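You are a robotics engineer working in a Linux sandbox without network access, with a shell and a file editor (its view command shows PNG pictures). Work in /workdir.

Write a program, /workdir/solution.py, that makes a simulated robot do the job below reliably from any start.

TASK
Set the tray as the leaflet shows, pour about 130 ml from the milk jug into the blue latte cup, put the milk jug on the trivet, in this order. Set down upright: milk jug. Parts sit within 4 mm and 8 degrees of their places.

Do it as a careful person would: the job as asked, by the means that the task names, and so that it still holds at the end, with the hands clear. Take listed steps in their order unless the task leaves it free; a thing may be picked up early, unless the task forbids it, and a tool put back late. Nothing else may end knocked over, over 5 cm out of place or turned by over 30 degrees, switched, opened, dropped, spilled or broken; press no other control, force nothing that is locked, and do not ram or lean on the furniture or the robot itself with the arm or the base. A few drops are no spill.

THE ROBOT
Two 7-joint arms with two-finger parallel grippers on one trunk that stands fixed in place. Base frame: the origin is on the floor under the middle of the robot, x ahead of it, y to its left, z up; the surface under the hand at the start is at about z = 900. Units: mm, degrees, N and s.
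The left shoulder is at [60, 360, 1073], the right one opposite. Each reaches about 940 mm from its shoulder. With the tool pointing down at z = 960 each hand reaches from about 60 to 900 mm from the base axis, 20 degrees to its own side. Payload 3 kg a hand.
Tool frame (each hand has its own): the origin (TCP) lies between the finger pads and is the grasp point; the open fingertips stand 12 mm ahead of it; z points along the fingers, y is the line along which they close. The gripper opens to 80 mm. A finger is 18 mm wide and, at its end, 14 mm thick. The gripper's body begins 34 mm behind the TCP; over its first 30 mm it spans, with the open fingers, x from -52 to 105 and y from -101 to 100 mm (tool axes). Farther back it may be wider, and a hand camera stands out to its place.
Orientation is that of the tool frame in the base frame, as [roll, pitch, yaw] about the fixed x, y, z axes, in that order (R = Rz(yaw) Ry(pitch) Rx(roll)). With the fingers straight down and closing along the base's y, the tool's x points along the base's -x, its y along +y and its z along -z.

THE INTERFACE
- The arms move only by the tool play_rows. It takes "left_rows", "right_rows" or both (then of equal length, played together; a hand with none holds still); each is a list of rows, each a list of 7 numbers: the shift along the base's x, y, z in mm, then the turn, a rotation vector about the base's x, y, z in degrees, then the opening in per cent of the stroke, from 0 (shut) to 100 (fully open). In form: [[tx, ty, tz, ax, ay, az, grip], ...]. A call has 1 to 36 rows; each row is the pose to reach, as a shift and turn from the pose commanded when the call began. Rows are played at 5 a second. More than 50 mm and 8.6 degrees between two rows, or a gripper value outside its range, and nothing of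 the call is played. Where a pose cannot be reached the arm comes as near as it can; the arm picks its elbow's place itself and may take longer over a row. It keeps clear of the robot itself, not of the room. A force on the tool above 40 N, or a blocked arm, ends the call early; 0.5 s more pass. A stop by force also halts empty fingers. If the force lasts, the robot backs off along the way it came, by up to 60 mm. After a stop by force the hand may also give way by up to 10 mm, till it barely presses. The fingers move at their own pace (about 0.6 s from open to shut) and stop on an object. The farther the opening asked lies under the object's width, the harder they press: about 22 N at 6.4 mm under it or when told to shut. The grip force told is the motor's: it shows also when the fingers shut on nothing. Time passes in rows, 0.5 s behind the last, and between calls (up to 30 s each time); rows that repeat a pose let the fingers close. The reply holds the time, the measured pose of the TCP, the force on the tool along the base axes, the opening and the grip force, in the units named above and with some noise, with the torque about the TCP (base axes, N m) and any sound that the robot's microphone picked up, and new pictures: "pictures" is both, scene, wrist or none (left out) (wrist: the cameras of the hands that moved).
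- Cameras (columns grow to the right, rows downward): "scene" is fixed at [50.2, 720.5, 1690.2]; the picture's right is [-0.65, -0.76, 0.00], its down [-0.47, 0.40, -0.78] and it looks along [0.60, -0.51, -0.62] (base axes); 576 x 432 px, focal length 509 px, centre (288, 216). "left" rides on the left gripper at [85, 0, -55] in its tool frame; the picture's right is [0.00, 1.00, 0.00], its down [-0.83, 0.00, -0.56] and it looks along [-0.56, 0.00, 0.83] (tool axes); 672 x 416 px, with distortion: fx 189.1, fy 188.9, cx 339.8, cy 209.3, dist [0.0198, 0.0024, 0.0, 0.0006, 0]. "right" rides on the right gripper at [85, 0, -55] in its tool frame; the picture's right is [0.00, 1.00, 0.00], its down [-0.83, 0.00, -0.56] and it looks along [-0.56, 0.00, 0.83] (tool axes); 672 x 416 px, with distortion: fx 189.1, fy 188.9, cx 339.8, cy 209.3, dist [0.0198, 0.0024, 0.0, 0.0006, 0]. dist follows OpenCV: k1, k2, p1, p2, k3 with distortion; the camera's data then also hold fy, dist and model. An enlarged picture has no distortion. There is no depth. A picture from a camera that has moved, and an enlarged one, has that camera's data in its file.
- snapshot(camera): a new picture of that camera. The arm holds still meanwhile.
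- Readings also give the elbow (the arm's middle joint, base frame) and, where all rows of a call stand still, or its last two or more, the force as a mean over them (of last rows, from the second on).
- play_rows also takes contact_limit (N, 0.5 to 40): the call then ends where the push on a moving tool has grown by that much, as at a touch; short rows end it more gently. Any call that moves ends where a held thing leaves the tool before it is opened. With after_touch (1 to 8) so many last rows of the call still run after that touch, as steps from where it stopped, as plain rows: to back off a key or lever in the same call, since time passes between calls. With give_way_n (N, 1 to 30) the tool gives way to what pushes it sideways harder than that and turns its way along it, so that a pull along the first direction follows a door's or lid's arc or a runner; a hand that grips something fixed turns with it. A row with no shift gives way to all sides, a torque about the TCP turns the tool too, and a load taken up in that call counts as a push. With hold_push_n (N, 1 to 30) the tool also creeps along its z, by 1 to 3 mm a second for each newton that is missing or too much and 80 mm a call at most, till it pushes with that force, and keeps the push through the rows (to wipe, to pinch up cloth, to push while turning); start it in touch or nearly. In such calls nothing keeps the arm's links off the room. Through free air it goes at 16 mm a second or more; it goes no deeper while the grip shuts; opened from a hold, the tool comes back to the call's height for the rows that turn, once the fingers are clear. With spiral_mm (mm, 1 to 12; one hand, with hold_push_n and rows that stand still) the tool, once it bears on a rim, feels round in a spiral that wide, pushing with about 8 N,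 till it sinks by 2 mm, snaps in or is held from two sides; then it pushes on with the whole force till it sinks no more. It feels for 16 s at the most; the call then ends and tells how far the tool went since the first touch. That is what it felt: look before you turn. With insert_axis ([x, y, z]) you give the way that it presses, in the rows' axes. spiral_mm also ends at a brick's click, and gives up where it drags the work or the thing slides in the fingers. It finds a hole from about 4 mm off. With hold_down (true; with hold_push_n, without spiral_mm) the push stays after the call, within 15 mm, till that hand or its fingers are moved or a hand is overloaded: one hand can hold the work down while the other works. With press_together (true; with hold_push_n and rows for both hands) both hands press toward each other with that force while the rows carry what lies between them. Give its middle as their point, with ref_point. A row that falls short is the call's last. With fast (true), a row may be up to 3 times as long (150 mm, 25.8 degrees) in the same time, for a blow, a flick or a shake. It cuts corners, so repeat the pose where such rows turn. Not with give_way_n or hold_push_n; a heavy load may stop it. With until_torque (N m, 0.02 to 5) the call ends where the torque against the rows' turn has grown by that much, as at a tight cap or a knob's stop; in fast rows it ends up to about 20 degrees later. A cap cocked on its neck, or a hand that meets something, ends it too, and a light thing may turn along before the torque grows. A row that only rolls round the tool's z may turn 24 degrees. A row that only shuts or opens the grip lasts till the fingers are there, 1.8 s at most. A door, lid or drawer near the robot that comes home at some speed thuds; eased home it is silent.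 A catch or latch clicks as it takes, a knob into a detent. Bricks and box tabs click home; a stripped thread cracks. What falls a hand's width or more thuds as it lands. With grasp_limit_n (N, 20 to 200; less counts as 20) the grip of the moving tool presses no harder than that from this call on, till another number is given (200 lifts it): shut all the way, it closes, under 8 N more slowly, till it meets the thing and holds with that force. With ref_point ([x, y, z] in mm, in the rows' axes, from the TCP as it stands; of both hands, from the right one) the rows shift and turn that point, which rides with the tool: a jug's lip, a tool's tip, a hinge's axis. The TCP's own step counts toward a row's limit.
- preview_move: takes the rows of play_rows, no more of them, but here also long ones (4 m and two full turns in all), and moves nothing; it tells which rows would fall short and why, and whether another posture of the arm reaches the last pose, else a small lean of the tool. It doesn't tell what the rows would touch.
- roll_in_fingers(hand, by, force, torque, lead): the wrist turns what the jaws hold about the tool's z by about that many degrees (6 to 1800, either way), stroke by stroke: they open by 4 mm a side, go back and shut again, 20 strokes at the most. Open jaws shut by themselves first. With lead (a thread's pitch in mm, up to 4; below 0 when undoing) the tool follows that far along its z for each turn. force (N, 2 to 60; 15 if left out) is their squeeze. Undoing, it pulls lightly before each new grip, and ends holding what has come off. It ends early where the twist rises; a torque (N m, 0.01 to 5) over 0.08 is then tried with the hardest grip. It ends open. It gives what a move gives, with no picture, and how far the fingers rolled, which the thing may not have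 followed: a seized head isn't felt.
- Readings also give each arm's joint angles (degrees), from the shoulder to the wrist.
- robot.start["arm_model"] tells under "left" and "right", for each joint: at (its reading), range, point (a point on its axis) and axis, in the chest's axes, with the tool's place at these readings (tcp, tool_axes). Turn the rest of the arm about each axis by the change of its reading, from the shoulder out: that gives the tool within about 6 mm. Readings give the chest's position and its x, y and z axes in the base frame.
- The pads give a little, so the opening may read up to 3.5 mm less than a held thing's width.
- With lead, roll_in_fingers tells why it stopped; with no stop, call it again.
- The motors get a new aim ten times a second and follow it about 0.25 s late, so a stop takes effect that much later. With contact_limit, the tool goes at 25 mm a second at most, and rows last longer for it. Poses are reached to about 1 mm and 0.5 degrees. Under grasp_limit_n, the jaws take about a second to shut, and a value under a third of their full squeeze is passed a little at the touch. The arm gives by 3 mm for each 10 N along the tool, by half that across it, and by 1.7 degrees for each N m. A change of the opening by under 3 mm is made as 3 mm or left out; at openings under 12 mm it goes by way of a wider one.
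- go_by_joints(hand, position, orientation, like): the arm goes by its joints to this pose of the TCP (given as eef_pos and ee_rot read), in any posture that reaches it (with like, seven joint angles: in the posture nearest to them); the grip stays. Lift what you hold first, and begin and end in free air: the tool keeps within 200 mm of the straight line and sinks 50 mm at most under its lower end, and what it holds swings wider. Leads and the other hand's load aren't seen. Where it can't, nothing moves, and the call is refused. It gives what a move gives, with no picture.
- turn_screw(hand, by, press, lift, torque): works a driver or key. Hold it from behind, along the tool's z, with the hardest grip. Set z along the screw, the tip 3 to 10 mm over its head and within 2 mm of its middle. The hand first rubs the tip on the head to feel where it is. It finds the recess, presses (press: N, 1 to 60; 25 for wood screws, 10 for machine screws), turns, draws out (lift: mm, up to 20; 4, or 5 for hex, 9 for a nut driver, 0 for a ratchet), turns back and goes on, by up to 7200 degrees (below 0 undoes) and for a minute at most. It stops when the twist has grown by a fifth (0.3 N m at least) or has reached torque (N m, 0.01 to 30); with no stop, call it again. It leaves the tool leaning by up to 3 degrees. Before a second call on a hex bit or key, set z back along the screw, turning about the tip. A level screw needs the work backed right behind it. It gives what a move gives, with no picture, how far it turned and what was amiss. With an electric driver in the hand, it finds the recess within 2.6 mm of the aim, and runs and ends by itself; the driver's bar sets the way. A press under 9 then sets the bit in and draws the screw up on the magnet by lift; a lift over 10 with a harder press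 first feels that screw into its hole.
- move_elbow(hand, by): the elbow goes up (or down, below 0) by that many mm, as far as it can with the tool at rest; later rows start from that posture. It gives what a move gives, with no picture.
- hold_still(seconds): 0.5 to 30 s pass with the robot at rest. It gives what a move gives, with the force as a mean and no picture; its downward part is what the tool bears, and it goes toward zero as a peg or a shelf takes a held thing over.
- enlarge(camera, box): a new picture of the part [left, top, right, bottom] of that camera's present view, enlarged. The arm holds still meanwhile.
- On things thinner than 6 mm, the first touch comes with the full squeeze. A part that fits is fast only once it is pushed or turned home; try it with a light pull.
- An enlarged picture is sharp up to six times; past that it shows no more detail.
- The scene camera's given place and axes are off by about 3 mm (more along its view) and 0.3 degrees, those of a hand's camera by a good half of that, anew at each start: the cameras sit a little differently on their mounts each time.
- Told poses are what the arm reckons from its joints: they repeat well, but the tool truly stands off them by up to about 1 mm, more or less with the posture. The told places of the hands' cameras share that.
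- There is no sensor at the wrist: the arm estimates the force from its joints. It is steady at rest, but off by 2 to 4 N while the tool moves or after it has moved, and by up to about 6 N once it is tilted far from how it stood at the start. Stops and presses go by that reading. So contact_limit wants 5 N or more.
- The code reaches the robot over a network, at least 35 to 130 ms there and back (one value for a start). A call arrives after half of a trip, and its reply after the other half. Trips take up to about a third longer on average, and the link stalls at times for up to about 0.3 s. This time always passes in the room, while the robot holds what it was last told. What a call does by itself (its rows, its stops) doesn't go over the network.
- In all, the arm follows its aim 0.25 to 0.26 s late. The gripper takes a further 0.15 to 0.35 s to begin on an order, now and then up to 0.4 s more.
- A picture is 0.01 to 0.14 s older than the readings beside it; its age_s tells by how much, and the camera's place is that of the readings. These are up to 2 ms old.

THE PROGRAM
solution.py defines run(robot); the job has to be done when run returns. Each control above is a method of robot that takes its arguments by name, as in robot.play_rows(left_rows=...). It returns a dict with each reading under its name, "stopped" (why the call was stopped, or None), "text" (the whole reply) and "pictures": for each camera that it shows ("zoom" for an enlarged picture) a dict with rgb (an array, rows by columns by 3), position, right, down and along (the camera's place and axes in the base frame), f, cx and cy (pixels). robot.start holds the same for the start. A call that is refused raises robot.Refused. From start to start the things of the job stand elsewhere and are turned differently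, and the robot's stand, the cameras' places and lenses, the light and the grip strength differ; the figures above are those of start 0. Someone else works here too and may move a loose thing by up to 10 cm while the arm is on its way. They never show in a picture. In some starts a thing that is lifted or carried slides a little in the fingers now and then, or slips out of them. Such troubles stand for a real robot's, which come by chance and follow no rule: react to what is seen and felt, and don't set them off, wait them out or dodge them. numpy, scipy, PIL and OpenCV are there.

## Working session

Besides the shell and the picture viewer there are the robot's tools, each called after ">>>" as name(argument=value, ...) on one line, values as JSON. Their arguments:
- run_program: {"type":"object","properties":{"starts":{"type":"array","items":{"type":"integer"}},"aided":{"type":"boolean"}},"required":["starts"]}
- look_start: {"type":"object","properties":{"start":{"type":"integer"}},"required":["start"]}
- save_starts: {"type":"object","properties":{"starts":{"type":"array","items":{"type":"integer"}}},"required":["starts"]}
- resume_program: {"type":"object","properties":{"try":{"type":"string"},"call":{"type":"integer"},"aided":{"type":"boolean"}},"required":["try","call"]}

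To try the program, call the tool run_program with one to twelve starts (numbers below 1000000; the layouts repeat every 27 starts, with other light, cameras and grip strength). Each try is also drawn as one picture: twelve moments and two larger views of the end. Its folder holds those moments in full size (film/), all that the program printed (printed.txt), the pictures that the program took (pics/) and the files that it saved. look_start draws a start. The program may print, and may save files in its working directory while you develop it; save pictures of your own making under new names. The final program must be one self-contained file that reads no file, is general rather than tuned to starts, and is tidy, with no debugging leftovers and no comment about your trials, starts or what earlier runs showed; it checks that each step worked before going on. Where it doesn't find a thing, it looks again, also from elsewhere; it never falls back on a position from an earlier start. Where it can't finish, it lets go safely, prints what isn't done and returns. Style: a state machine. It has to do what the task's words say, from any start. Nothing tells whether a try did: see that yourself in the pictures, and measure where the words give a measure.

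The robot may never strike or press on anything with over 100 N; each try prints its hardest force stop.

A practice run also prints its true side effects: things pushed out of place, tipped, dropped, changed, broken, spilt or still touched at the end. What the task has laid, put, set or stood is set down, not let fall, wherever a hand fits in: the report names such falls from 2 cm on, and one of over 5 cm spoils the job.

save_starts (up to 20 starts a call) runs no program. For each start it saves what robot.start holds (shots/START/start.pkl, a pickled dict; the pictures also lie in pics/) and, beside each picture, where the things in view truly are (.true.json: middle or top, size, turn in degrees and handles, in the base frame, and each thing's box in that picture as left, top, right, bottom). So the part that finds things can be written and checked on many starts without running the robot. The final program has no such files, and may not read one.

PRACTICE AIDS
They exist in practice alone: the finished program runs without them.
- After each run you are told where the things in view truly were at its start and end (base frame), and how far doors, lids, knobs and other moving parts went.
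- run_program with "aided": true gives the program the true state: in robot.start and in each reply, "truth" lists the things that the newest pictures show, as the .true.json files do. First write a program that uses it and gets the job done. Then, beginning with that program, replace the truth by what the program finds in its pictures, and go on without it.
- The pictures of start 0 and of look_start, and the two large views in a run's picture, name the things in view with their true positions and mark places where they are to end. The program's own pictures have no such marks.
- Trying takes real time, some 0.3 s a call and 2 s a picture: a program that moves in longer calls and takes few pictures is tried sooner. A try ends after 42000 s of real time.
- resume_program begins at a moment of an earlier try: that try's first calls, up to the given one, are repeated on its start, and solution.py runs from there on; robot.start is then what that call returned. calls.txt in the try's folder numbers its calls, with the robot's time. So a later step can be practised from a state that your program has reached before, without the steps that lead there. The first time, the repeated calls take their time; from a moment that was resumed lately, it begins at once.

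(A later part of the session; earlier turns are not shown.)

```bash
cd /workdir && sed -n 1,330p src/70_errands.py
```

```text
# ---------------------------------------------------------------- moving things

GENTLE_GRIP, FIRM_GRIP = 20, 200


class Errand:
    """Takes a thing from where it is to its place. A grasp is the pose of the tool in the thing's frame."""

    stops = (45, 15)                # how far short of the grasp the hand stops to look
    rise = 25                       # how high the thing is lifted, and hovers over its place
    sink = 0.5                      # how far below its place it is lowered, if it touches nothing
    pace = 0.8
    is_bulky = False                # whether it takes both cameras to tell how the thing lies in the hand
    leeway = (2.8, 3.5, 4.5, 5.0)   # as Room.offset, for the thing to count as in its place

    def __init__(self, name, scout, grasps, dislike, opening, widths):
        self.name, self.scout, self.room = name, scout, scout.room
        self.grasps, self.dislike, self.opening, self.widths = grasps, dislike, opening, widths
        self.base, _, period = PLACES.get(name, (None, None, 360))
        self.ground = TRAY if self.base in PLACES else self.base
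        self.spins = np.arange(0.0, 360, period or 20)
        self.arm = self.grasp = self.spin = self.origin = self.lifted = None
        self.engaged = self.shut = self.helped = False
        self.slack = 0.0    # how far the hand may reach into the things' margins
        self.hitches = 0    # how often something has gone wrong with this grasp

    # The poses of the tool. Those at the pick and at the landing also take stacks of grasps.

    def resting_pose(self):
        """The thing's pose without the pictures' noise: a slight slant, or lying deeper than its place's floor."""
        pose, middle = self.room.pose(self.name), LOOKS[self.name].middle
        if self.name in self.room.riders(self.base):
            pose = shift(z=max(self.room.goal(self.name)[2, 3] - pose[2, 3], 0)) @ pose
        return upright(pose @ frame(middle)) @ frame(-middle) if tilt_of(pose) < 8 else pose

    def targets(self, spins):
        return self.room.goal(self.name) @ rz(spins)

    def pick(self, pose, grasp):
        return pose @ grasp

    def lift(self, pose, grasp):
        return [shift(z=self.rise) @ pose @ grasp]

    def landing(self, target, grasp):
        """As low as the fingers can go without meeting what the thing goes on."""
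        lowest = apply(target @ grasp, hand_skin(self.widths[1]))[..., 2].min(-1)
        return shift(z=np.maximum(self.room.top(self.base) + 1 - lowest, 0)) @ target @ grasp

    def hover(self, target, grasp):
        return shift(z=self.rise) @ self.landing(target, grasp)

    def grip(self):
        """The grasp as it has turned out."""
        return inverse(self.arm.in_hand)

    # Planning

    def load(self):
        return [self.name, *self.room.riders(self.name)]

    def awkwardness(self, tools, opening):
        """Grows as the hand comes close to things and as its camera sinks; infinite where it doesn't fit."""
        skin = apply(tools, hand_skin(opening))
        gap, lowest = clearance(self.room.solids(self.load())[1:], skin), skin[..., 2].min(-1)
        cost = (0.6 / (1 + np.abs(gap)) + 0.4 * np.maximum(BOARD_TOP + 1.5 - lowest, 0)
                + 1.5 * np.maximum(-tools[:, 2, 0], 0))
        return np.where((gap > -self.slack) & (lowest > COUNTER_TOP + 1), cost, np.inf)

    def options(self, arm, dislike):
        """The arm's best grasps, each with its cost and the target that suits it best."""
        rate, targets = arm.kinematics.rate, self.targets(self.spins)
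        picks = self.pick(self.resting_pose(), self.grasps)
        costs = dislike + self.awkwardness(picks, self.opening)
        costs = costs + 0.5 * self.awkwardness(picks @ shift(z=-self.stops[0]), self.opening)
        free = varied(costs, 400)
        if len(free) == 0:
            return []
        strain, joints = rate(arm.joints, picks[free])
        costs = costs[free] + strain
        best = varied(costs, 1200 // len(targets))
        if len(best) == 0:
            return []
        which, target = [g.astype(int) for g in grid(best, range(len(targets)))]
        grasps = self.grasps[free[which]]
        landings = self.landing(targets[target], grasps)
        costs = costs[which] + self.awkwardness(landings, self.widths[1] + 8)
        costs = (costs + rate(joints[which], landings, inverse(grasps))[0]).reshape(len(best), -1)
        return [(costs[i].min(), arm, self.grasps[free[best[i]]], targets[np.argmin(costs[i])])
                for i in cheapest(costs.min(1), 30)]

    def is_feasible(self, arm, grasp, target):
        """Whether there are free ways to the thing and on to its place."""
        pose = self.resting_pose()
        pick, lift = self.pick(pose, grasp), self.lift(pose, grasp)
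        stance = Stance(arm.kinematics, arm.joints, arm.pose, self.opening)
        way = stance.route(pick @ shift(z=-self.stops[0]), self.room.solids())
        if way is None:
            return False
        joints, strain = stance.along([*way, pick, *lift])
        loaded = Stance(arm.kinematics, joints[-1], lift[-1], self.widths[1], self.name, inverse(grasp))
        way = loaded.route(self.hover(target, grasp), self.room.solids(self.load())) if np.isfinite(strain) else None
        return way is not None and np.isfinite(loaded.along([*way, self.landing(target, grasp)])[1])

    def arms(self):
        return self.room.arms

    def plan(self, setbacks):
        """Chooses the arm and the grasp; after setbacks, not the same again. Returns whether there is one."""
        dislike = self.dislike + 0.15 * setbacks * np.random.default_rng(setbacks).random(len(self.grasps))
        options = [option for arm in self.arms() for option in self.options(arm, dislike)]
        for _, arm, grasp, target in sorted(options, key=lambda option: option[0]):
            if self.is_feasible(arm, grasp, target):
                self.arm, self.grasp = arm, grasp
                return True
        return False

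    # Doing

    def make_room(self):
        self.helped = False
        self.room.park(self.room.other(self.arm))

    def call_helper(self):
        """Brings up the other hand, so that its camera looks on."""
        if not self.helped:
            self.helped = True
            self.scout.station(place_of(self.room.goal(self.name)), 150, vec(VIEWPOINTS[0][0]))

    def look_at(self, name):
        return self.scout.track(name, self.room.arms if self.helped else [self.arm])

    def watch(self, name, expected):
        """Returns whether a thing shows; raises if it has moved, unless it was missed there before and yet found."""
        seen = self.look_at(name)
        if seen is False and not self.scout.letdowns_at(name, expected):
            raise Lost(name)
        if not near(self.room.pose(name), expected, 14, 25):
            raise Moved(name)
        return bool(seen)

    def free_pick(self):
        """The pick by the newest look at the thing, provided that the hand still fits in there."""
        pick = self.pick(self.resting_pose(), self.grasp)
        if clearance(self.room.solids(self.load())[1:], apply(pick, hand_skin(self.opening))) < -2:
            raise Trouble(f"the {self.name} leaves no room for that grasp")
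        return pick

    def approach(self):
        """Brings the open hand up to the thing, looking at it on the way."""
        arm, planned = self.arm, self.resting_pose()
        arm.asked_opening = self.opening
        way = arm.stance.route(self.pick(planned, self.grasp) @ shift(z=-self.stops[0]), self.room.obstacles(arm))
        if way is None:
            raise Stuck(f"there is no way to the {self.name}")
        far = np.flatnonzero(length(place_of(way) - place_of(way[-1])) > 90)
        if len(far):
            arm.follow(way[:far[-1] + 1])
            self.watch(self.name, planned)
            way = way[far[-1] + 1:]
        arm.follow(way, 0.7)
        seen = self.watch(self.name, planned)
        for stop in self.stops[1:]:
            pick, self.engaged = self.free_pick(), True
            arm.settle_at(pick @ shift(z=-stop))
            seen |= self.watch(self.name, planned)
        if not seen:
            raise Lost(self.name)

    def squeeze(self):
        self.arm.set_opening(0, 5, grasp_limit_n=FIRM_GRIP)

    def close(self):
        arm, pick = self.arm, self.free_pick()
        self.engaged = True
        arm.settle_at(pick @ shift(z=-self.stops[-1]))
        arm.follow(pick, 0.4, touch=8)
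        if not near(arm.pose, pick, 3, 4):
            raise Trouble(f"the fingers met something beside the {self.name}")
        self.shut = True
        self.squeeze()
        if not self.feels_held():
            raise Lost(self.name)
        arm.held, arm.in_hand = self.name, inverse(arm.pose) @ pick @ inverse(self.grasp)

    def take(self):
        self.origin = self.resting_pose()
        self.close()
        self.arm.follow(self.lift(self.origin, self.grasp), self.pace / 3)
        self.lifted, self.engaged = self.arm.pose, False
        self.make_sure()

    def feels_held(self):
        return self.widths[0] <= self.arm.opening <= self.widths[1]

    def holds(self):
        """Whether the thing is in the fingers; notes how it lies there. A thin one has to be seen."""
        if not self.feels_held():
            return False
        seen = self.look_at(self.name)
        planned, actual = [vec(length(p[:2]), p[2]) for p in (place_of(self.grasp), place_of(self.grip()))]
        return self.widths[0] > 0 or bool(seen and length(actual - planned) < 14)

    def make_sure(self):
        if not self.holds():
            raise Trouble(f"the {self.name} is not in the fingers")

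    def way_on(self):
        """The way that brings the thing over its place."""
        arm, grip, targets = self.arm, self.grip(), self.targets(self.spins)
        landings = self.landing(targets, grip)
        strain = np.minimum(arm.kinematics.rate(arm.joints, landings, arm.in_hand)[0], 20)
        for i in cheapest(strain + np.minimum(self.awkwardness(landings, self.widths[1] + 8), 10), 5):
            way = arm.stance.route(self.hover(targets[i], grip), self.room.obstacles(arm))
            if way is not None:
                self.spin = self.spins[i]
                return way
        raise Stuck(f"there is no way to the place of the {self.name}")

    def carry(self):
        self.arm.follow(self.way_on(), self.pace)

    def aim(self):
        """Looks at the load and at its place, and lines them up."""
        expected = {name: self.room.pose(name) for name in (self.ground, self.base)}
        if self.is_bulky:
            self.call_helper()
        for _ in range(3):
            if not any([self.watch(name, pose) for name, pose in expected.items()]) and not self.helped:
                self.call_helper()
                continue
            self.make_sure()
            hover = self.hover(self.targets(self.spin), self.grip())
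            if near(self.arm.pose, hover, 7, 7):
                return
            self.arm.settle_at(hover, self.pace / 2)

    def lower(self):
        """Lowers the thing into its place. Returns whether it got all the way down."""
        landing = self.landing(self.targets(self.spin), self.grip())
        self.arm.settle_at(shift(z=10) @ landing, self.pace / 2)
        self.arm.follow(shift(z=-self.sink) @ landing, 0.25, touch=6)
        return place_of(self.arm.pose)[2] < place_of(landing)[2] + 3

    def set_down(self):
        for tries_left in (2, 1, 0):
            self.aim()
            self.engaged = True
            if self.lower() or not tries_left:
                break
            self.arm.follow(shift(z=self.rise) @ self.arm.pose, self.pace / 2)
            self.engaged = False
            self.call_helper()
        self.release(self.targets(self.spin))

    def open_fingers(self):
        self.arm.set_opening(max(self.arm.opening + 10, min(self.opening, 20)), 3)

    def release(self, pose):
        """Opens the hand and draws it back, leaving the thing at that pose."""
        if self.arm.held:
            self.arm.held, self.arm.in_hand, self.room.poses[self.name] = None, EMPTY, pose
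        if self.shut:
            self.shut = False
            self.open_fingers()
        if self.engaged:
            self.engaged = False
            self.arm.follow(self.arm.pose @ shift(z=-self.stops[0]), 0.4)

    def withdraw(self):
        """Takes the load back over the place that it came from."""
        if self.lifted is not None:
            self.make_room()
            self.room.move(self.arm, [self.hover(self.origin, self.grip()), self.lifted], self.pace)

    def put_back(self):
        """Sets the load down where it came from, or failing that where it is."""
        self.withdraw()
        height = apply(self.arm.pose, self.arm.stance.skin)[:, 2].min() - COUNTER_TOP
        self.engaged = True
        self.arm.follow(shift(z=-height - 2) @ self.arm.pose, 0.25, touch=6)
        self.release(self.room.pose(self.name))

    def is_in_place(self, lenience=1.0):
        return bool((self.room.offset(self.name) <= lenience * vec(self.leeway)).all())

    def check(self):
        """Looks whether the thing sits in its place; if in doubt, once more from above."""
        if all(self.look_at(name) for name in (self.ground, self.name)) and self.is_in_place():
            return True
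        self.scout.review([self.ground, self.name])
        return self.is_in_place()


def across(heights, spins, leans, back=FINGERTIP, x=0.0):
    """Grasps from above that span a thing, and how much each is to be avoided."""
    z, spin, lean = grid(heights, spins, leans)
    return shift(x, 0, z) @ hand_axes(spin, lean) @ shift(z=-back), np.abs(lean) / 100 + np.abs(z - heights[0]) / 12


class BrittleErrand(Errand):
    """Jaws that are told to shut overshoot their limit, so they are sent only a little under the thing's width."""

    def squeeze(self):
        for opening in (self.widths[0], self.widths[0] - 3):
            self.arm.set_opening(opening, 4, grasp_limit_n=GENTLE_GRIP)
            if self.arm.reading("grip_force") > 4:
                break

    def feels_held(self):
        return super().feels_held() and self.arm.reading("grip_force") > 2


class BiscuitErrand(BrittleErrand):
    """The biscuit settles in its dish by itself, and its dome tells little of its tilt."""

    leeway = (5.0, 6.0, 0.0, 25.0)


class SugarErrand(BrittleErrand):
    leeway = (2.3, 3.5, 4.5, 6.0)

    def grip(self):
        """The pads turn the lump square to themselves."""
        grasp = inverse(self.arm.in_hand)
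        return rz(-wrapped(bearing(grasp[:3, 1]), 90)) @ grasp


class SaucerErrand(Errand):
    """The saucer is too wide to span, so it is pinched by its sloping rim.
```

```bash
cd /workdir && sed -n 330,580p src/70_errands.py
```

```text
    """The saucer is too wide to span, so it is pinched by its sloping rim.

    The hand can't lie as flat as that slope near the counter. It wedges the rim between its fingers, tips the saucer
    up on the far edge of its foot, and sets it down the same way.
    """

    stops = (45, 20)
    rise, pace, is_bulky = 36, 0.6, True
    leeway = (3.0, 3.5, 0.0, 3.0)
    SLOPE, LEG = 73, 65

    def __init__(self, scout):
        spin, roll = grid(ALL_ROUND, (90, -90))
        super().__init__(SAUCER, scout, rz(spin) @ shift(-70, 0, 19.5) @ hand_axes(0, self.SLOPE, roll), 0, 21, (0, 12))

    def tipped(self, pose, grasp, tip, hand_tilt, forward=0.0):
        """The tool's pose with the saucer tipped by that angle, and the rim wedged as far as the hand's tilt needs."""
        spin = rz(bearing(-place_of(grasp)))
        grasp = inverse(spin) @ grasp
        wedge = max(0, self.SLOPE - hand_tilt - tip)
        bite = 13 + 70 + grasp[..., :1, 3]
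        gape = bite * np.sin(np.radians(wedge)) + 3 * np.cos(np.radians(wedge)) - 3
        upward = np.sign(grasp[..., 2:3, 1]) * grasp[..., :3, 1]
        wedged = about(at(grasp, z=13) + 1.5 * upward, ry(wedge)) @ frame(-gape / 2 * upward) @ grasp
        return pose @ spin @ shift(x=forward) @ about((30, 0, 0), ry(tip)) @ wedged

    def pick(self, pose, grasp):
        return self.tipped(pose, grasp, 0, 26)

    def lift(self, pose, grasp):
        """A saucer that leans on something loses that lean as it is tipped."""
        poses = glide(pose, shift(z=30 * np.sin(np.radians(tilt_of(pose)))) @ upright(pose), 3)
        path = [self.tipped(each, grasp, *step) for each, step in zip(poses, ((7, 33), (14, 40), (22, 46)))]
        return path + [self.hover(poses[-1], grasp)]

    def landing(self, target, grasp):
        return self.tipped(target, grasp, 2, 28, 3.2)

    def hover(self, target, grasp):
        """The higher, the more the saucer sags."""
        tool = self.tipped(upright(target), grasp, 22, 51)
        if not self.room.holder(SAUCER):
            return shift(z=self.rise) @ tool
        rim = apply(tool @ self.arm.in_hand, level(oval(70), 18))
        return shift(z=self.rise + max(place_of(target)[2] - rim[:, 2].min(), 0)) @ tool

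    def grip(self):
        """The grasp without the saucer's sag, which goes as soon as it touches down."""
        grasp = inverse(self.arm.in_hand)
        axis = unit(np.cross(grasp[:3, 2], UP))
        return about(at(grasp, z=10), turn(axis * (self.SLOPE - tilt_of(grasp @ EMPTY)))) @ grasp

    def take(self):
        """A saucer that sags from the first would drop on the way, so it goes back."""
        super().take()
        self.engaged = not near(inverse(self.arm.in_hand), self.grip(), 8, 7)
        if self.engaged:
            raise Trouble("the saucer sags in the fingers")

    def carry(self):
        """Goes by short legs with a look after each, since a saucer that sags would plough the tray along."""
        arm, way, planned = self.arm, self.way_on(), self.arm.in_hand
        while len(way):
            count = max(1, np.cumprod(length(place_of(way) - place_of(arm.pose)) < self.LEG).sum())
            arm.follow(way[:count], self.pace)
            way = way[count:]
            self.make_sure()
            if not near(arm.in_hand, planned, 8, 6):
                raise Trouble("the saucer has shifted in the fingers")

    def lower(self):
        """The foot's far edge goes into the recess first and slides on to its wall."""
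        target, grip = self.targets(self.spin), self.grip()
        self.arm.settle_at(shift(z=10) @ self.tipped(target, grip, 20, 48, -3), 0.3)
        path = [self.tipped(target, grip, *step) for step in ((17, 46, -3), (11, 40, 2.4))]
        self.arm.follow(path + [self.landing(target, grip)], 0.15)
        return True

    def open_fingers(self):
        for opening in (14, 19, 24):
            self.arm.set_opening(opening)

    def plan(self, setbacks):
        return not self.room.riders(SAUCER) and super().plan(setbacks)


class CupErrand(Errand):
    """The cup would sag on its handle, so it is pinched by its rim."""

    stops = (32,)
    rise, sink, pace, is_bulky = 20, 3.0, 0.5, True

    def __init__(self, scout):
        spin, lean, roll = grid(range(35, 330, 10), (0, 12, -12, 24, -24, 36, -36), (0, 180))
        grasps = rz(spin) @ shift(47.2, 0, 58) @ ry(10) @ hand_axes(90, lean, roll) @ shift(z=-PAD_MIDDLE)
        super().__init__(CUP, scout, grasps, np.abs(lean) / 100, 26, (1, 10))


class JugErrand(Errand):
    """The right hand pinches the jug's flat handle from the side, so that it can pour by rolling."""

    stops = (45, 28)
    rise, sink, pace = 20, 3.0, 0.45
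    leeway = (9.0, 5.0, 0.0, 6.0)
    HANDLE_BEARING = 182.0

    def __init__(self, scout):
        grasps = shift(75, 0, 87) @ hand_axes(-90, vec([88]), 180) @ shift(z=-9)
        super().__init__(JUG, scout, grasps, 0, 16, (1.5, 8))

    @classmethod
    def is_ready(cls, room, to_pour=True):
        return abs(wrapped(yaw_of(room.pose(JUG)) - cls.HANDLE_BEARING)) < (15 if to_pour else 40)

    def arms(self):
        return self.room.arms[1:]

    def resting_pose(self):
        """Rather too low than too high, where a finger would meet the top of the handle."""
        pose = super().resting_pose()
        floor = self.room.top(TRIVET) if self.room.riders(TRIVET) else COUNTER_TOP
        return shift(z=np.clip(floor + 1 - pose[2, 3], -4, 0)) @ pose

    def look_at(self, name):
        """The jug hides the trivet from its own hand. The helper's errors are the same for both, and cancel."""
        return self.scout.track(name, [self.room.other(self.arm) if self.helped else self.arm])

    def approach(self):
        """A high elbow leaves the wrist the most room to roll."""
        super().approach()
        self.arm.raise_elbow()
        self.watch(JUG, self.room.pose(JUG))

    def open_fingers(self):
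        """The inner finger sinks, so that it doesn't drag the handle along by its top."""
        super().open_fingers()
        self.arm.follow(shift(z=-10) @ self.arm.pose, 0.25)


class Shifting(Errand):
    """Makes a thing ready for a later step, without lifting it."""

    stops = (35,)

    def lift(self, pose, grasp):
        return glide(pose, self.targets(self.spins)[0], 12) @ grasp

    def landing(self, target, grasp):
        return target @ grasp

    def hover(self, target, grasp):
        return target @ grasp

    def set_down(self):
        self.release(self.room.pose(self.name))


class JugTurning(Shifting):
    """Turns the jug where it stands, by the top of its handle, till the right hand can take it."""

    def __init__(self, scout):
        lean, roll = grid((-20, 0, 20, 40), (0, 180))
        grasps = shift(64, 0, 101) @ hand_axes(180, lean, roll) @ shift(z=-PAD_MIDDLE)
        super().__init__(JUG, scout, grasps, np.abs(lean) / 200, 40, (13, 22))
        self.spins = vec([JugErrand.HANDLE_BEARING])

    def targets(self, spins):
        return frame(place_of(self.room.pose(JUG))) @ rz(spins)

    def take(self):
        self.close()

    def carry(self):
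        self.arm.follow(self.lift(self.room.pose(JUG), self.grip()), 0.5)

    def check(self):
        return self.watch(JUG, self.room.pose(JUG)) and JugErrand.is_ready(self.room)


class TrivetSliding(Shifting):
    """On crumbs the trivet rocks and wanders. The fingertips draw it off them, far enough to shed those that it
    drags along, and part of the way back."""

    LEAST, CLEAR, BACK, PRESS = 44.0, 92.0, 32.0, 3.5

    def __init__(self, scout, crumbs):
        x, lean, spin, roll = grid((0, -34), (0, 15, 30, 42, 54), range(0, 360, 30), (0, 180))
        grasps = shift(x, 0, 8 + 9 * np.sin(np.radians(lean))) @ hand_axes(spin, lean, roll) @ shift(z=-FINGERTIP)
        is_low = apply(grasps, HAND_BODY)[..., 2].min(1) < 20
        super().__init__(TRIVET, scout, grasps, np.where(is_low, np.inf, lean / 100 - x / 200), 24, (24, 24))
        self.away, self.way = place_of(self.resting_pose()) - crumbs, None
        self.out = max(self.LEAST, self.CLEAR - length(self.away)) + self.BACK

    def plan(self, setbacks):
        """Tries the ways that lead from the crumbs and have room for the trivet, first those not out of reach."""
        turns = np.arange(-48, 49, 12)
        ways = place_of(rz(bearing(self.away) + turns) @ shift(x=1))
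        ends = place_of(self.room.poses[TRIVET]) + self.out * ways + 8 * UP
        lack = np.maximum(60 - clearance(self.room.solids([TRIVET])[1:], ends[:, None]), 0)
        costs = np.abs(turns) + np.where(lack < 8, 2 * lack, np.inf) + 30 * np.maximum(ways[:, 0], 0)
        for self.way in ways[cheapest(costs, 6)]:
            if super().plan(setbacks):
                return True
        return False

    def targets(self, spins):
        return frame(self.out * self.way) @ self.resting_pose() @ rz(spins)

    def take(self):
        pick, self.engaged = self.free_pick(), True
        self.arm.settle_at(shift(z=10) @ pick)
        self.arm.follow(shift(z=-self.PRESS) @ pick, 0.15)

    def drag(self, *distances):
        shifts = frame(np.outer(distances, self.way))
        self.arm.follow(shifts @ self.arm.pose, 0.15)
        self.room.poses[TRIVET] = shifts[-1] @ self.resting_pose()

    def carry(self):
        """The trivet is to stay near its old place, so a look tells whether it has to come back further."""
        goal = place_of(self.resting_pose()) + (self.out - self.BACK) * self.way
        self.drag(self.out, self.out - self.BACK)
        self.look_at(TRIVET)
        excess = (place_of(self.resting_pose()) - goal) @ self.way
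        if excess > 1.5:
            self.drag(-excess)

    def check(self):
        expected = self.room.pose(TRIVET)
        self.scout.review([TRIVET])
        return near(self.room.pose(TRIVET), expected, 12, 180)


def errand_for(name, scout):
    if name == SAUCER:
        return SaucerErrand(scout)
    if name == CUP:
        return CupErrand(scout)
    if name == JUG:
        return JugErrand(scout)
    leans = (0, 12, -12, 24, -24, 36, -36)
    grasps, opening, widths = {
        BISCUIT_DISH: (across((22, 25), ALL_ROUND, leans, PAD_MIDDLE), 72, (52, 60)),
        SUGAR_DISH: (across((19, 22), ALL_ROUND, leans, PAD_MIDDLE), 62, (42, 50)),
        BISCUIT: (across((3, 4.5, 6), range(0, 360, 5), (*leans, 48, -48)), 48, (29.4, 36)),
        SUGAR: (across((9, 12), range(0, 360, 90), leans), 30, (12.5, 18)),
        SPOON: (across((2, 4), (0, 180), leans[:3], x=3), 26, (5, 12)),
    }[name]
    return {BISCUIT: BiscuitErrand, SUGAR: SugarErrand}.get(name, Errand)(name, scout, *grasps, opening, widths)
```

```bash
cd /workdir && cat src/90_service.py src/55_looks.py
```

```text
# ---------------------------------------------------------------- the job

SURVEY, INSPECTION = "survey", "inspection"
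PATIENCE = 11


class Service:
    """The job as a state machine: each state is a method that returns the next state."""

    def __init__(self, robot):
        link = Link(robot)
        self.room = Room([Arm(link, side) for side in ("left", "right")])
        self.scout = Scout(self.room)
        self.pourer = Pourer(self.scout)
        self.step, self.errand = SURVEY, None
        self.done, self.given_up, self.lost = set(), set(), []
        self.setbacks = dict.fromkeys([SURVEY, INSPECTION, TRIVET, *PLACES], 0)
        self.bumped = self.stuck = False

    def run(self):
        state = self.choose_step
        while state:
            try:
                state = state()
            except (Trouble, ArithmeticError, LookupError, ValueError) as trouble:
                state = self.take_setback(trouble)
        self.report()

    def choose_step(self):
        """The first step that is neither done nor given up. The tray is inspected before the pour and at the end."""
        self.errand = None
        steps = [SURVEY, *[name for name in PLACES if name != JUG], TRIVET, JUG]
        steps.insert(len(steps) - (JUG not in self.done), INSPECTION)
        self.step = next((step for step in steps if step not in self.done | self.given_up), None)
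        if self.step is None or SURVEY in self.given_up:
            return self.finish
        if self.step not in PLACES:
            return {SURVEY: self.survey, TRIVET: self.look_for_crumbs, INSPECTION: self.inspect}[self.step]
        needed = CUP if self.step == JUG else PLACES[self.step][0]
        if needed in PLACES and self.room.offset(needed)[0] > 12:
            self.given_up.add(self.step)
            return self.choose_step
        must_turn = self.step == JUG and not JugErrand.is_ready(self.room, not self.pourer.is_done)
        self.errand = JugTurning(self.scout) if must_turn else errand_for(self.step, self.scout)
        return self.plan

    def survey(self):
        self.scout.survey()
        self.done.add(SURVEY)
        return self.choose_step

    def look_for_crumbs(self):
        self.scout.review([TRIVET])
        crumbs = None if self.room.riders(TRIVET) else self.scout.crumbs()
        if crumbs is None:
            self.done.add(TRIVET)
            return self.choose_step
        self.errand = TrivetSliding(self.scout, crumbs)
        return self.plan

    def plan(self):
        if not self.errand.plan(self.setbacks[self.step]):
            for arm in self.room.arms:
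                self.room.park(arm)
            self.errand.slack = 1.8
            if not self.errand.plan(self.setbacks[self.step]):
                self.lost.append(self.step)
                raise Trouble(f"there is no way to take the {self.step}")
        return self.approach

    def must_pour(self):
        return isinstance(self.errand, JugErrand) and not self.pourer.is_done

    def is_loaded(self):
        return any(arm.held for arm in self.room.arms)

    def approach(self):
        if self.must_pour():
            self.pourer.post_watcher()
        else:
            self.errand.make_room()
        self.errand.approach()
        return self.take

    def take(self):
        self.errand.take()
        return self.pour if self.must_pour() else self.carry

    def pour(self):
        self.pourer.come_up()
        self.errand.make_sure()
        self.pourer.pour()
        if not self.pourer.is_done:
            raise Trouble(f"only {self.pourer.milk:.0f} ml are in the cup")
        self.errand.make_room()
        self.errand.make_sure()
        return self.carry

    def carry(self):
        self.errand.carry()
        return self.set_down

    def set_down(self):
        self.errand.set_down()
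        return self.check

    def check(self):
        if not self.errand.check():
            raise Trouble(f"the {self.step} doesn't sit right")
        if not isinstance(self.errand, JugTurning):
            self.done.add(self.step)
            self.done.discard(INSPECTION)
        return self.choose_step

    def inspect(self):
        """Looks over what has been placed; what has since left its place is to be done again."""
        placed = [name for name in PLACES if name in self.done]
        self.scout.review([TRAY] + [name for name in placed if name != JUG])
        if JUG in placed:
            self.scout.review([TRIVET, JUG])
        self.done -= {name for name in placed if not errand_for(name, self.scout).is_in_place(1.5)}
        self.done.add(INSPECTION)
        return self.choose_step

    def take_setback(self, trouble):
        print(f"{self.step or 'end'}: {trouble}")
        if self.step is None:
            return None
        self.setbacks[self.step] += 1
        self.bumped |= isinstance(trouble, Stopped)
        self.stuck |= isinstance(trouble, Stuck)
        if isinstance(trouble, Lost):
            self.lost.append(trouble.name)
        if isinstance(trouble, Moved) and trouble.name == TRIVET:
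            self.done.discard(TRIVET)
        return self.recover if self.setbacks[self.step] < 2 * PATIENCE else self.finish

    def recover(self):
        """Gets the hand into a safe state: clear of the things, or with its load securely held."""
        errand = self.errand
        worn_out = self.setbacks[self.step] >= (PATIENCE // 3 if self.step == TRIVET else PATIENCE)
        needs_hand = self.step == JUG and TRIVET not in self.done | self.given_up
        if errand and errand.arm:
            errand.hitches += 1
            if errand.arm.held and not errand.holds():
                self.lost.append(errand.name)
                self.bumped = False
            elif errand.arm.held and not (worn_out or needs_hand or errand.engaged or errand.hitches > 3):
                return self.search
            elif errand.arm.held:
                self.lost.append(errand.name)
                errand.put_back()
            errand.release(self.room.pose(errand.name))
        if worn_out:
            self.given_up.add(self.step)
            self.lost.clear()
        return self.search

    def search(self):
        """Frees an arm that is stuck and finds again what is missing; after a bump, looks everything over."""
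        self.lost = [name for name in self.lost if not self.room.holder(name)]
        if self.stuck:
            self.stuck = False
            self.room.untangle()
        if self.bumped and SURVEY in self.done:
            self.bumped = False
            for name in [name for name in self.room.poses if not self.room.holder(name) and name not in self.lost]:
                self.scout.review([name])
        if self.lost and self.is_loaded():
            self.errand.withdraw()
        while self.lost:
            self.scout.find_again(self.lost[0])
            self.lost = [name for name in self.lost if name != self.lost[0]]
        if not self.is_loaded():
            return self.choose_step
        if self.must_pour():
            self.pourer.post_watcher()
            return self.pour
        self.errand.make_room()
        return self.carry

    def finish(self):
        self.step = None
        if self.is_loaded():
            self.errand.put_back()
        for arm in self.room.arms:
            self.room.park(arm)
        for arm in self.room.arms:
            self.room.move(arm, [arm.home])

    def report(self):
        undone = [f"the {name} is not in its place" for name in PLACES if name not in self.done]
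        if not self.pourer.is_done:
            undone.append("the milk is not poured")
        print("Not done: " + "; ".join(undone) if undone else f"Done, with {self.pourer.milk:.0f} ml of milk.")


def run(robot):
    Service(robot).run()
def dish_edges(rim, z, floor, foot):
    return [edge(oval(rim), z), edge(oval(rim - 2.5), z, (TOP, INSIDE), weight=0.5),
            edge(oval(floor), 8, [(-0.85, 0.53)], weight=0.6), edge(oval(foot), 0, [(0.85, -0.45)], weight=0.3)]


def recess_edges(corners):
    return [edge(corners, 16, [TOP], 6), edge(corners, 11, [INSIDE], 6, 0.5)]


def mirrored(corners):
    return np.concatenate([corners, vec(corners)[::-1] * (1, -1, 1)])


def level(corners, z):
    return np.column_stack([corners, np.full(len(corners), z)])


ALL_ROUND = range(0, 360, 15)
CUP_HANDLE = [(49, -13, 63), (54, -9.5, 62), (61, -7.5, 62), (72, -7, 61), (79, -6.8, 58)]
JUG_SPOUT = [(-28.6, 28.6, 109.6), (-36, 20.5, 110), (-42, 14.5, 110), (-50, 9, 109), (-56, 4, 108.5), (-57.5, 0, 108)]
# The lump stands on the counter, on the board or in its dish, or it leans on the board's edge.
LUMP_LIES = (np.concatenate([shift(z=vec(COUNTER_TOP, BOARD_TOP, BOARD_TOP + 8.5) + 8),
                             shift(z=COUNTER_TOP + 12.5) @ leanings(28, 8)])[:, None]
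             @ rz(np.arange(0, 90, 15)) @ shift(z=-8)).reshape(-1, 4, 4)
LOOKS = {
    MACHINE: Look([edge([(-21, -175), (-21, 86)], 63, spacing=8),
                   edge([(-57, -175), (-57, 86)], 8, [(-1, 0, 0)], 10, 0.7),
                   *[edge([(-52, y), (20, y)], 63, [TOP], 4) for y in (-178, 88.5)],
                   *[edge([(-38, y), (20, y)], 58, [TOP], 5, 0.6) for y in (-196, 106)],
                   *[edge([(-57, y, 12), (-57, y, 55)], faces=[(-1, 0, 0)], spacing=5) for y in (-178, 88.5)]]),
    TRAY: Look([edge(oblong(165, 95, 14), 16, spacing=10), edge(oblong(165, 95, 14), 0, [SIDE], 14, 0.5),
                *recess_edges(oval(31.5, middle=(-78, 0))), *recess_edges(oval(21.3, middle=(48, 34))),
                *recess_edges(oval(16.3, middle=(122, 34))), *recess_edges(oblong(64.7, 13.7, 13.7, (80, -52)))],
               patch=(70, 16, 95), tint=((-1.7, -0.6), (0.15, 0.42), (-0.28, 0)), spins=range(0, 360, 30), rise=0.5),
    TRIVET: Look([edge(oval(56), 7.7, spacing=6), edge(oval(55.6), 0, [SIDE], 6, 0.5),
                  edge(oval(50), 8, [TOP], 8, 0.5), edge(oval(48), 8, [TOP], 8, 0.5)],
                 patch=(0, 8, 56), tint=((-1.3, -0.5), (0.2, 0.4), (-0.6, -0.25)), lean=3, rise=1),
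    SAUCER: Look([edge(oval(70), 21, spacing=6), edge(oval(67.5), 21, [TOP], 6)],
                 patch=(0, 21, 70), tint=((-0.8, 0.5), (-0.1, 0.08), (-0.08, 0.3)), lean=15),
    BISCUIT_DISH: Look(dish_edges(28.85, 21.7, 17.8, 19.2),
                       patch=(0, 17, 29), tint=((-2.3, -0.5), (-0.8, -0.17), (-0.35, 0.1)), lean=30),
    SUGAR_DISH: Look(dish_edges(23.8, 18.8, 14, 14.7),
                     patch=(0, 15, 24), tint=((-2.5, -0.5), (-0.7, 0), (0.3, 1.3)), lean=30),
    BISCUIT: Look(bulk=np.concatenate([level(oval(r), z) for r, z in (
                      (14.3, 0), (16.5, 2.6), (16.3, 7.8), (13.7, 13.5), (8, 17.5), (2, 19))]),
                  patch=(0, 8, 16), tint=((-1.4, -0.3), (0.18, 0.4), (-0.7, -0.32)), lean=30),
    SUGAR: Look([edge(oblong(7.83, 7.83), 15.85, spacing=2), edge(oblong(7.8, 7.8), 0.15, [SIDE], 2, 0.7),
                 *[edge([(7.8 * x, 7.8 * y, 0), (7.8 * x, 7.8 * y, 16)], faces=[(x, 0, 0), (0, y, 0)], spacing=2)
                   for x in (-1, 1) for y in (-1, 1)]],
                patch=(0, 12, 10), tint=((-1, 0.3), (-0.16, 0.07), (-0.08, 0.42)), spins=(0, 30, 60), lean=30,
                lies=LUMP_LIES),
    SPOON: Look([edge(oval(16.7, 11.2, (-44, 0), (12, 348)), 6.5),
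                 edge([(-10, 1.85), (-28, 1.85)], 6), edge([(-28, -1.85), (-10, -1.85)], 6),
                 edge(oblong(35, 4.9, 1, (25.3, 0)), 7.5, weight=0.6),
                 edge(oblong(35, 4.9, 1, (25.3, 0)), 0.5, [SIDE], weight=0.4)],
                patch=(-44, 6, 13), tint=((-1.5, 0.5), (-0.1, 0.1), (-0.1, 0.3)), spins=ALL_ROUND),
    CUP: Look([edge(oval(49.9, span=(18, 342)), 64, spacing=5), edge(oval(46), 64, (TOP, INSIDE), 5, 0.6),
               edge(CUP_HANDLE, spacing=2.5, weight=1.5), edge(mirrored(CUP_HANDLE)[5:], spacing=2.5, weight=1.5)],
              patch=(0, 64, 50), tint=((-3, -0.8), (-0.7, 0.3), (0.3, 1.5)), spins=ALL_ROUND, lean=12),
    JUG: Look([edge(np.concatenate([level(oval(40.4, span=(-135, 135)), 109.6), mirrored(JUG_SPOUT)]), spacing=4),
               edge(oval(43), 0, [SIDE], 6, 0.5), edge([(45, -9), (72, -9)], 102.3), edge([(72, 9), (45, 9)], 102.3),
               *[edge([(74.7, y, 100), (74.7, y, 34)], faces=[(1, 0, 0), (0, y / 9, 0)], spacing=4) for y in (-9, 9)]],
              patch=(0, 109, 41), tint=((-1.2, 0.5), (-0.1, 0.15), (-0.15, 0.2)), spins=ALL_ROUND),
}
OPEN_FINGERS = Look([edge(vec(line) * (1, side, 1), faces=[(1, 0, 0)], spacing=1) for side in (-1, 1) for line in (
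    [(9.6, 40, 8.7), (9.6, 52.5, 8.7)], [(9.7, 48.8, -5.6), (9.7, 48.8, 7.9)], [(9.7, 53.7, -5.6), (9.7, 53.7, 7.9)],
    [(-6.7, 47.5, -6.7), (8.3, 47.5, -6.7)], [(-7.5, 39.5, -6.3), (-7.5, 46.5, -6.3)],
    [(9.9, 48.6, -8.1), (9.9, 55.6, -19.1)], [(9.9, 56.2, -8.1), (9.9, 61.6, -16.6)],
    [(-8.5, 48.2, -8.3), (-8.5, 54.2, -17.8)])])
```

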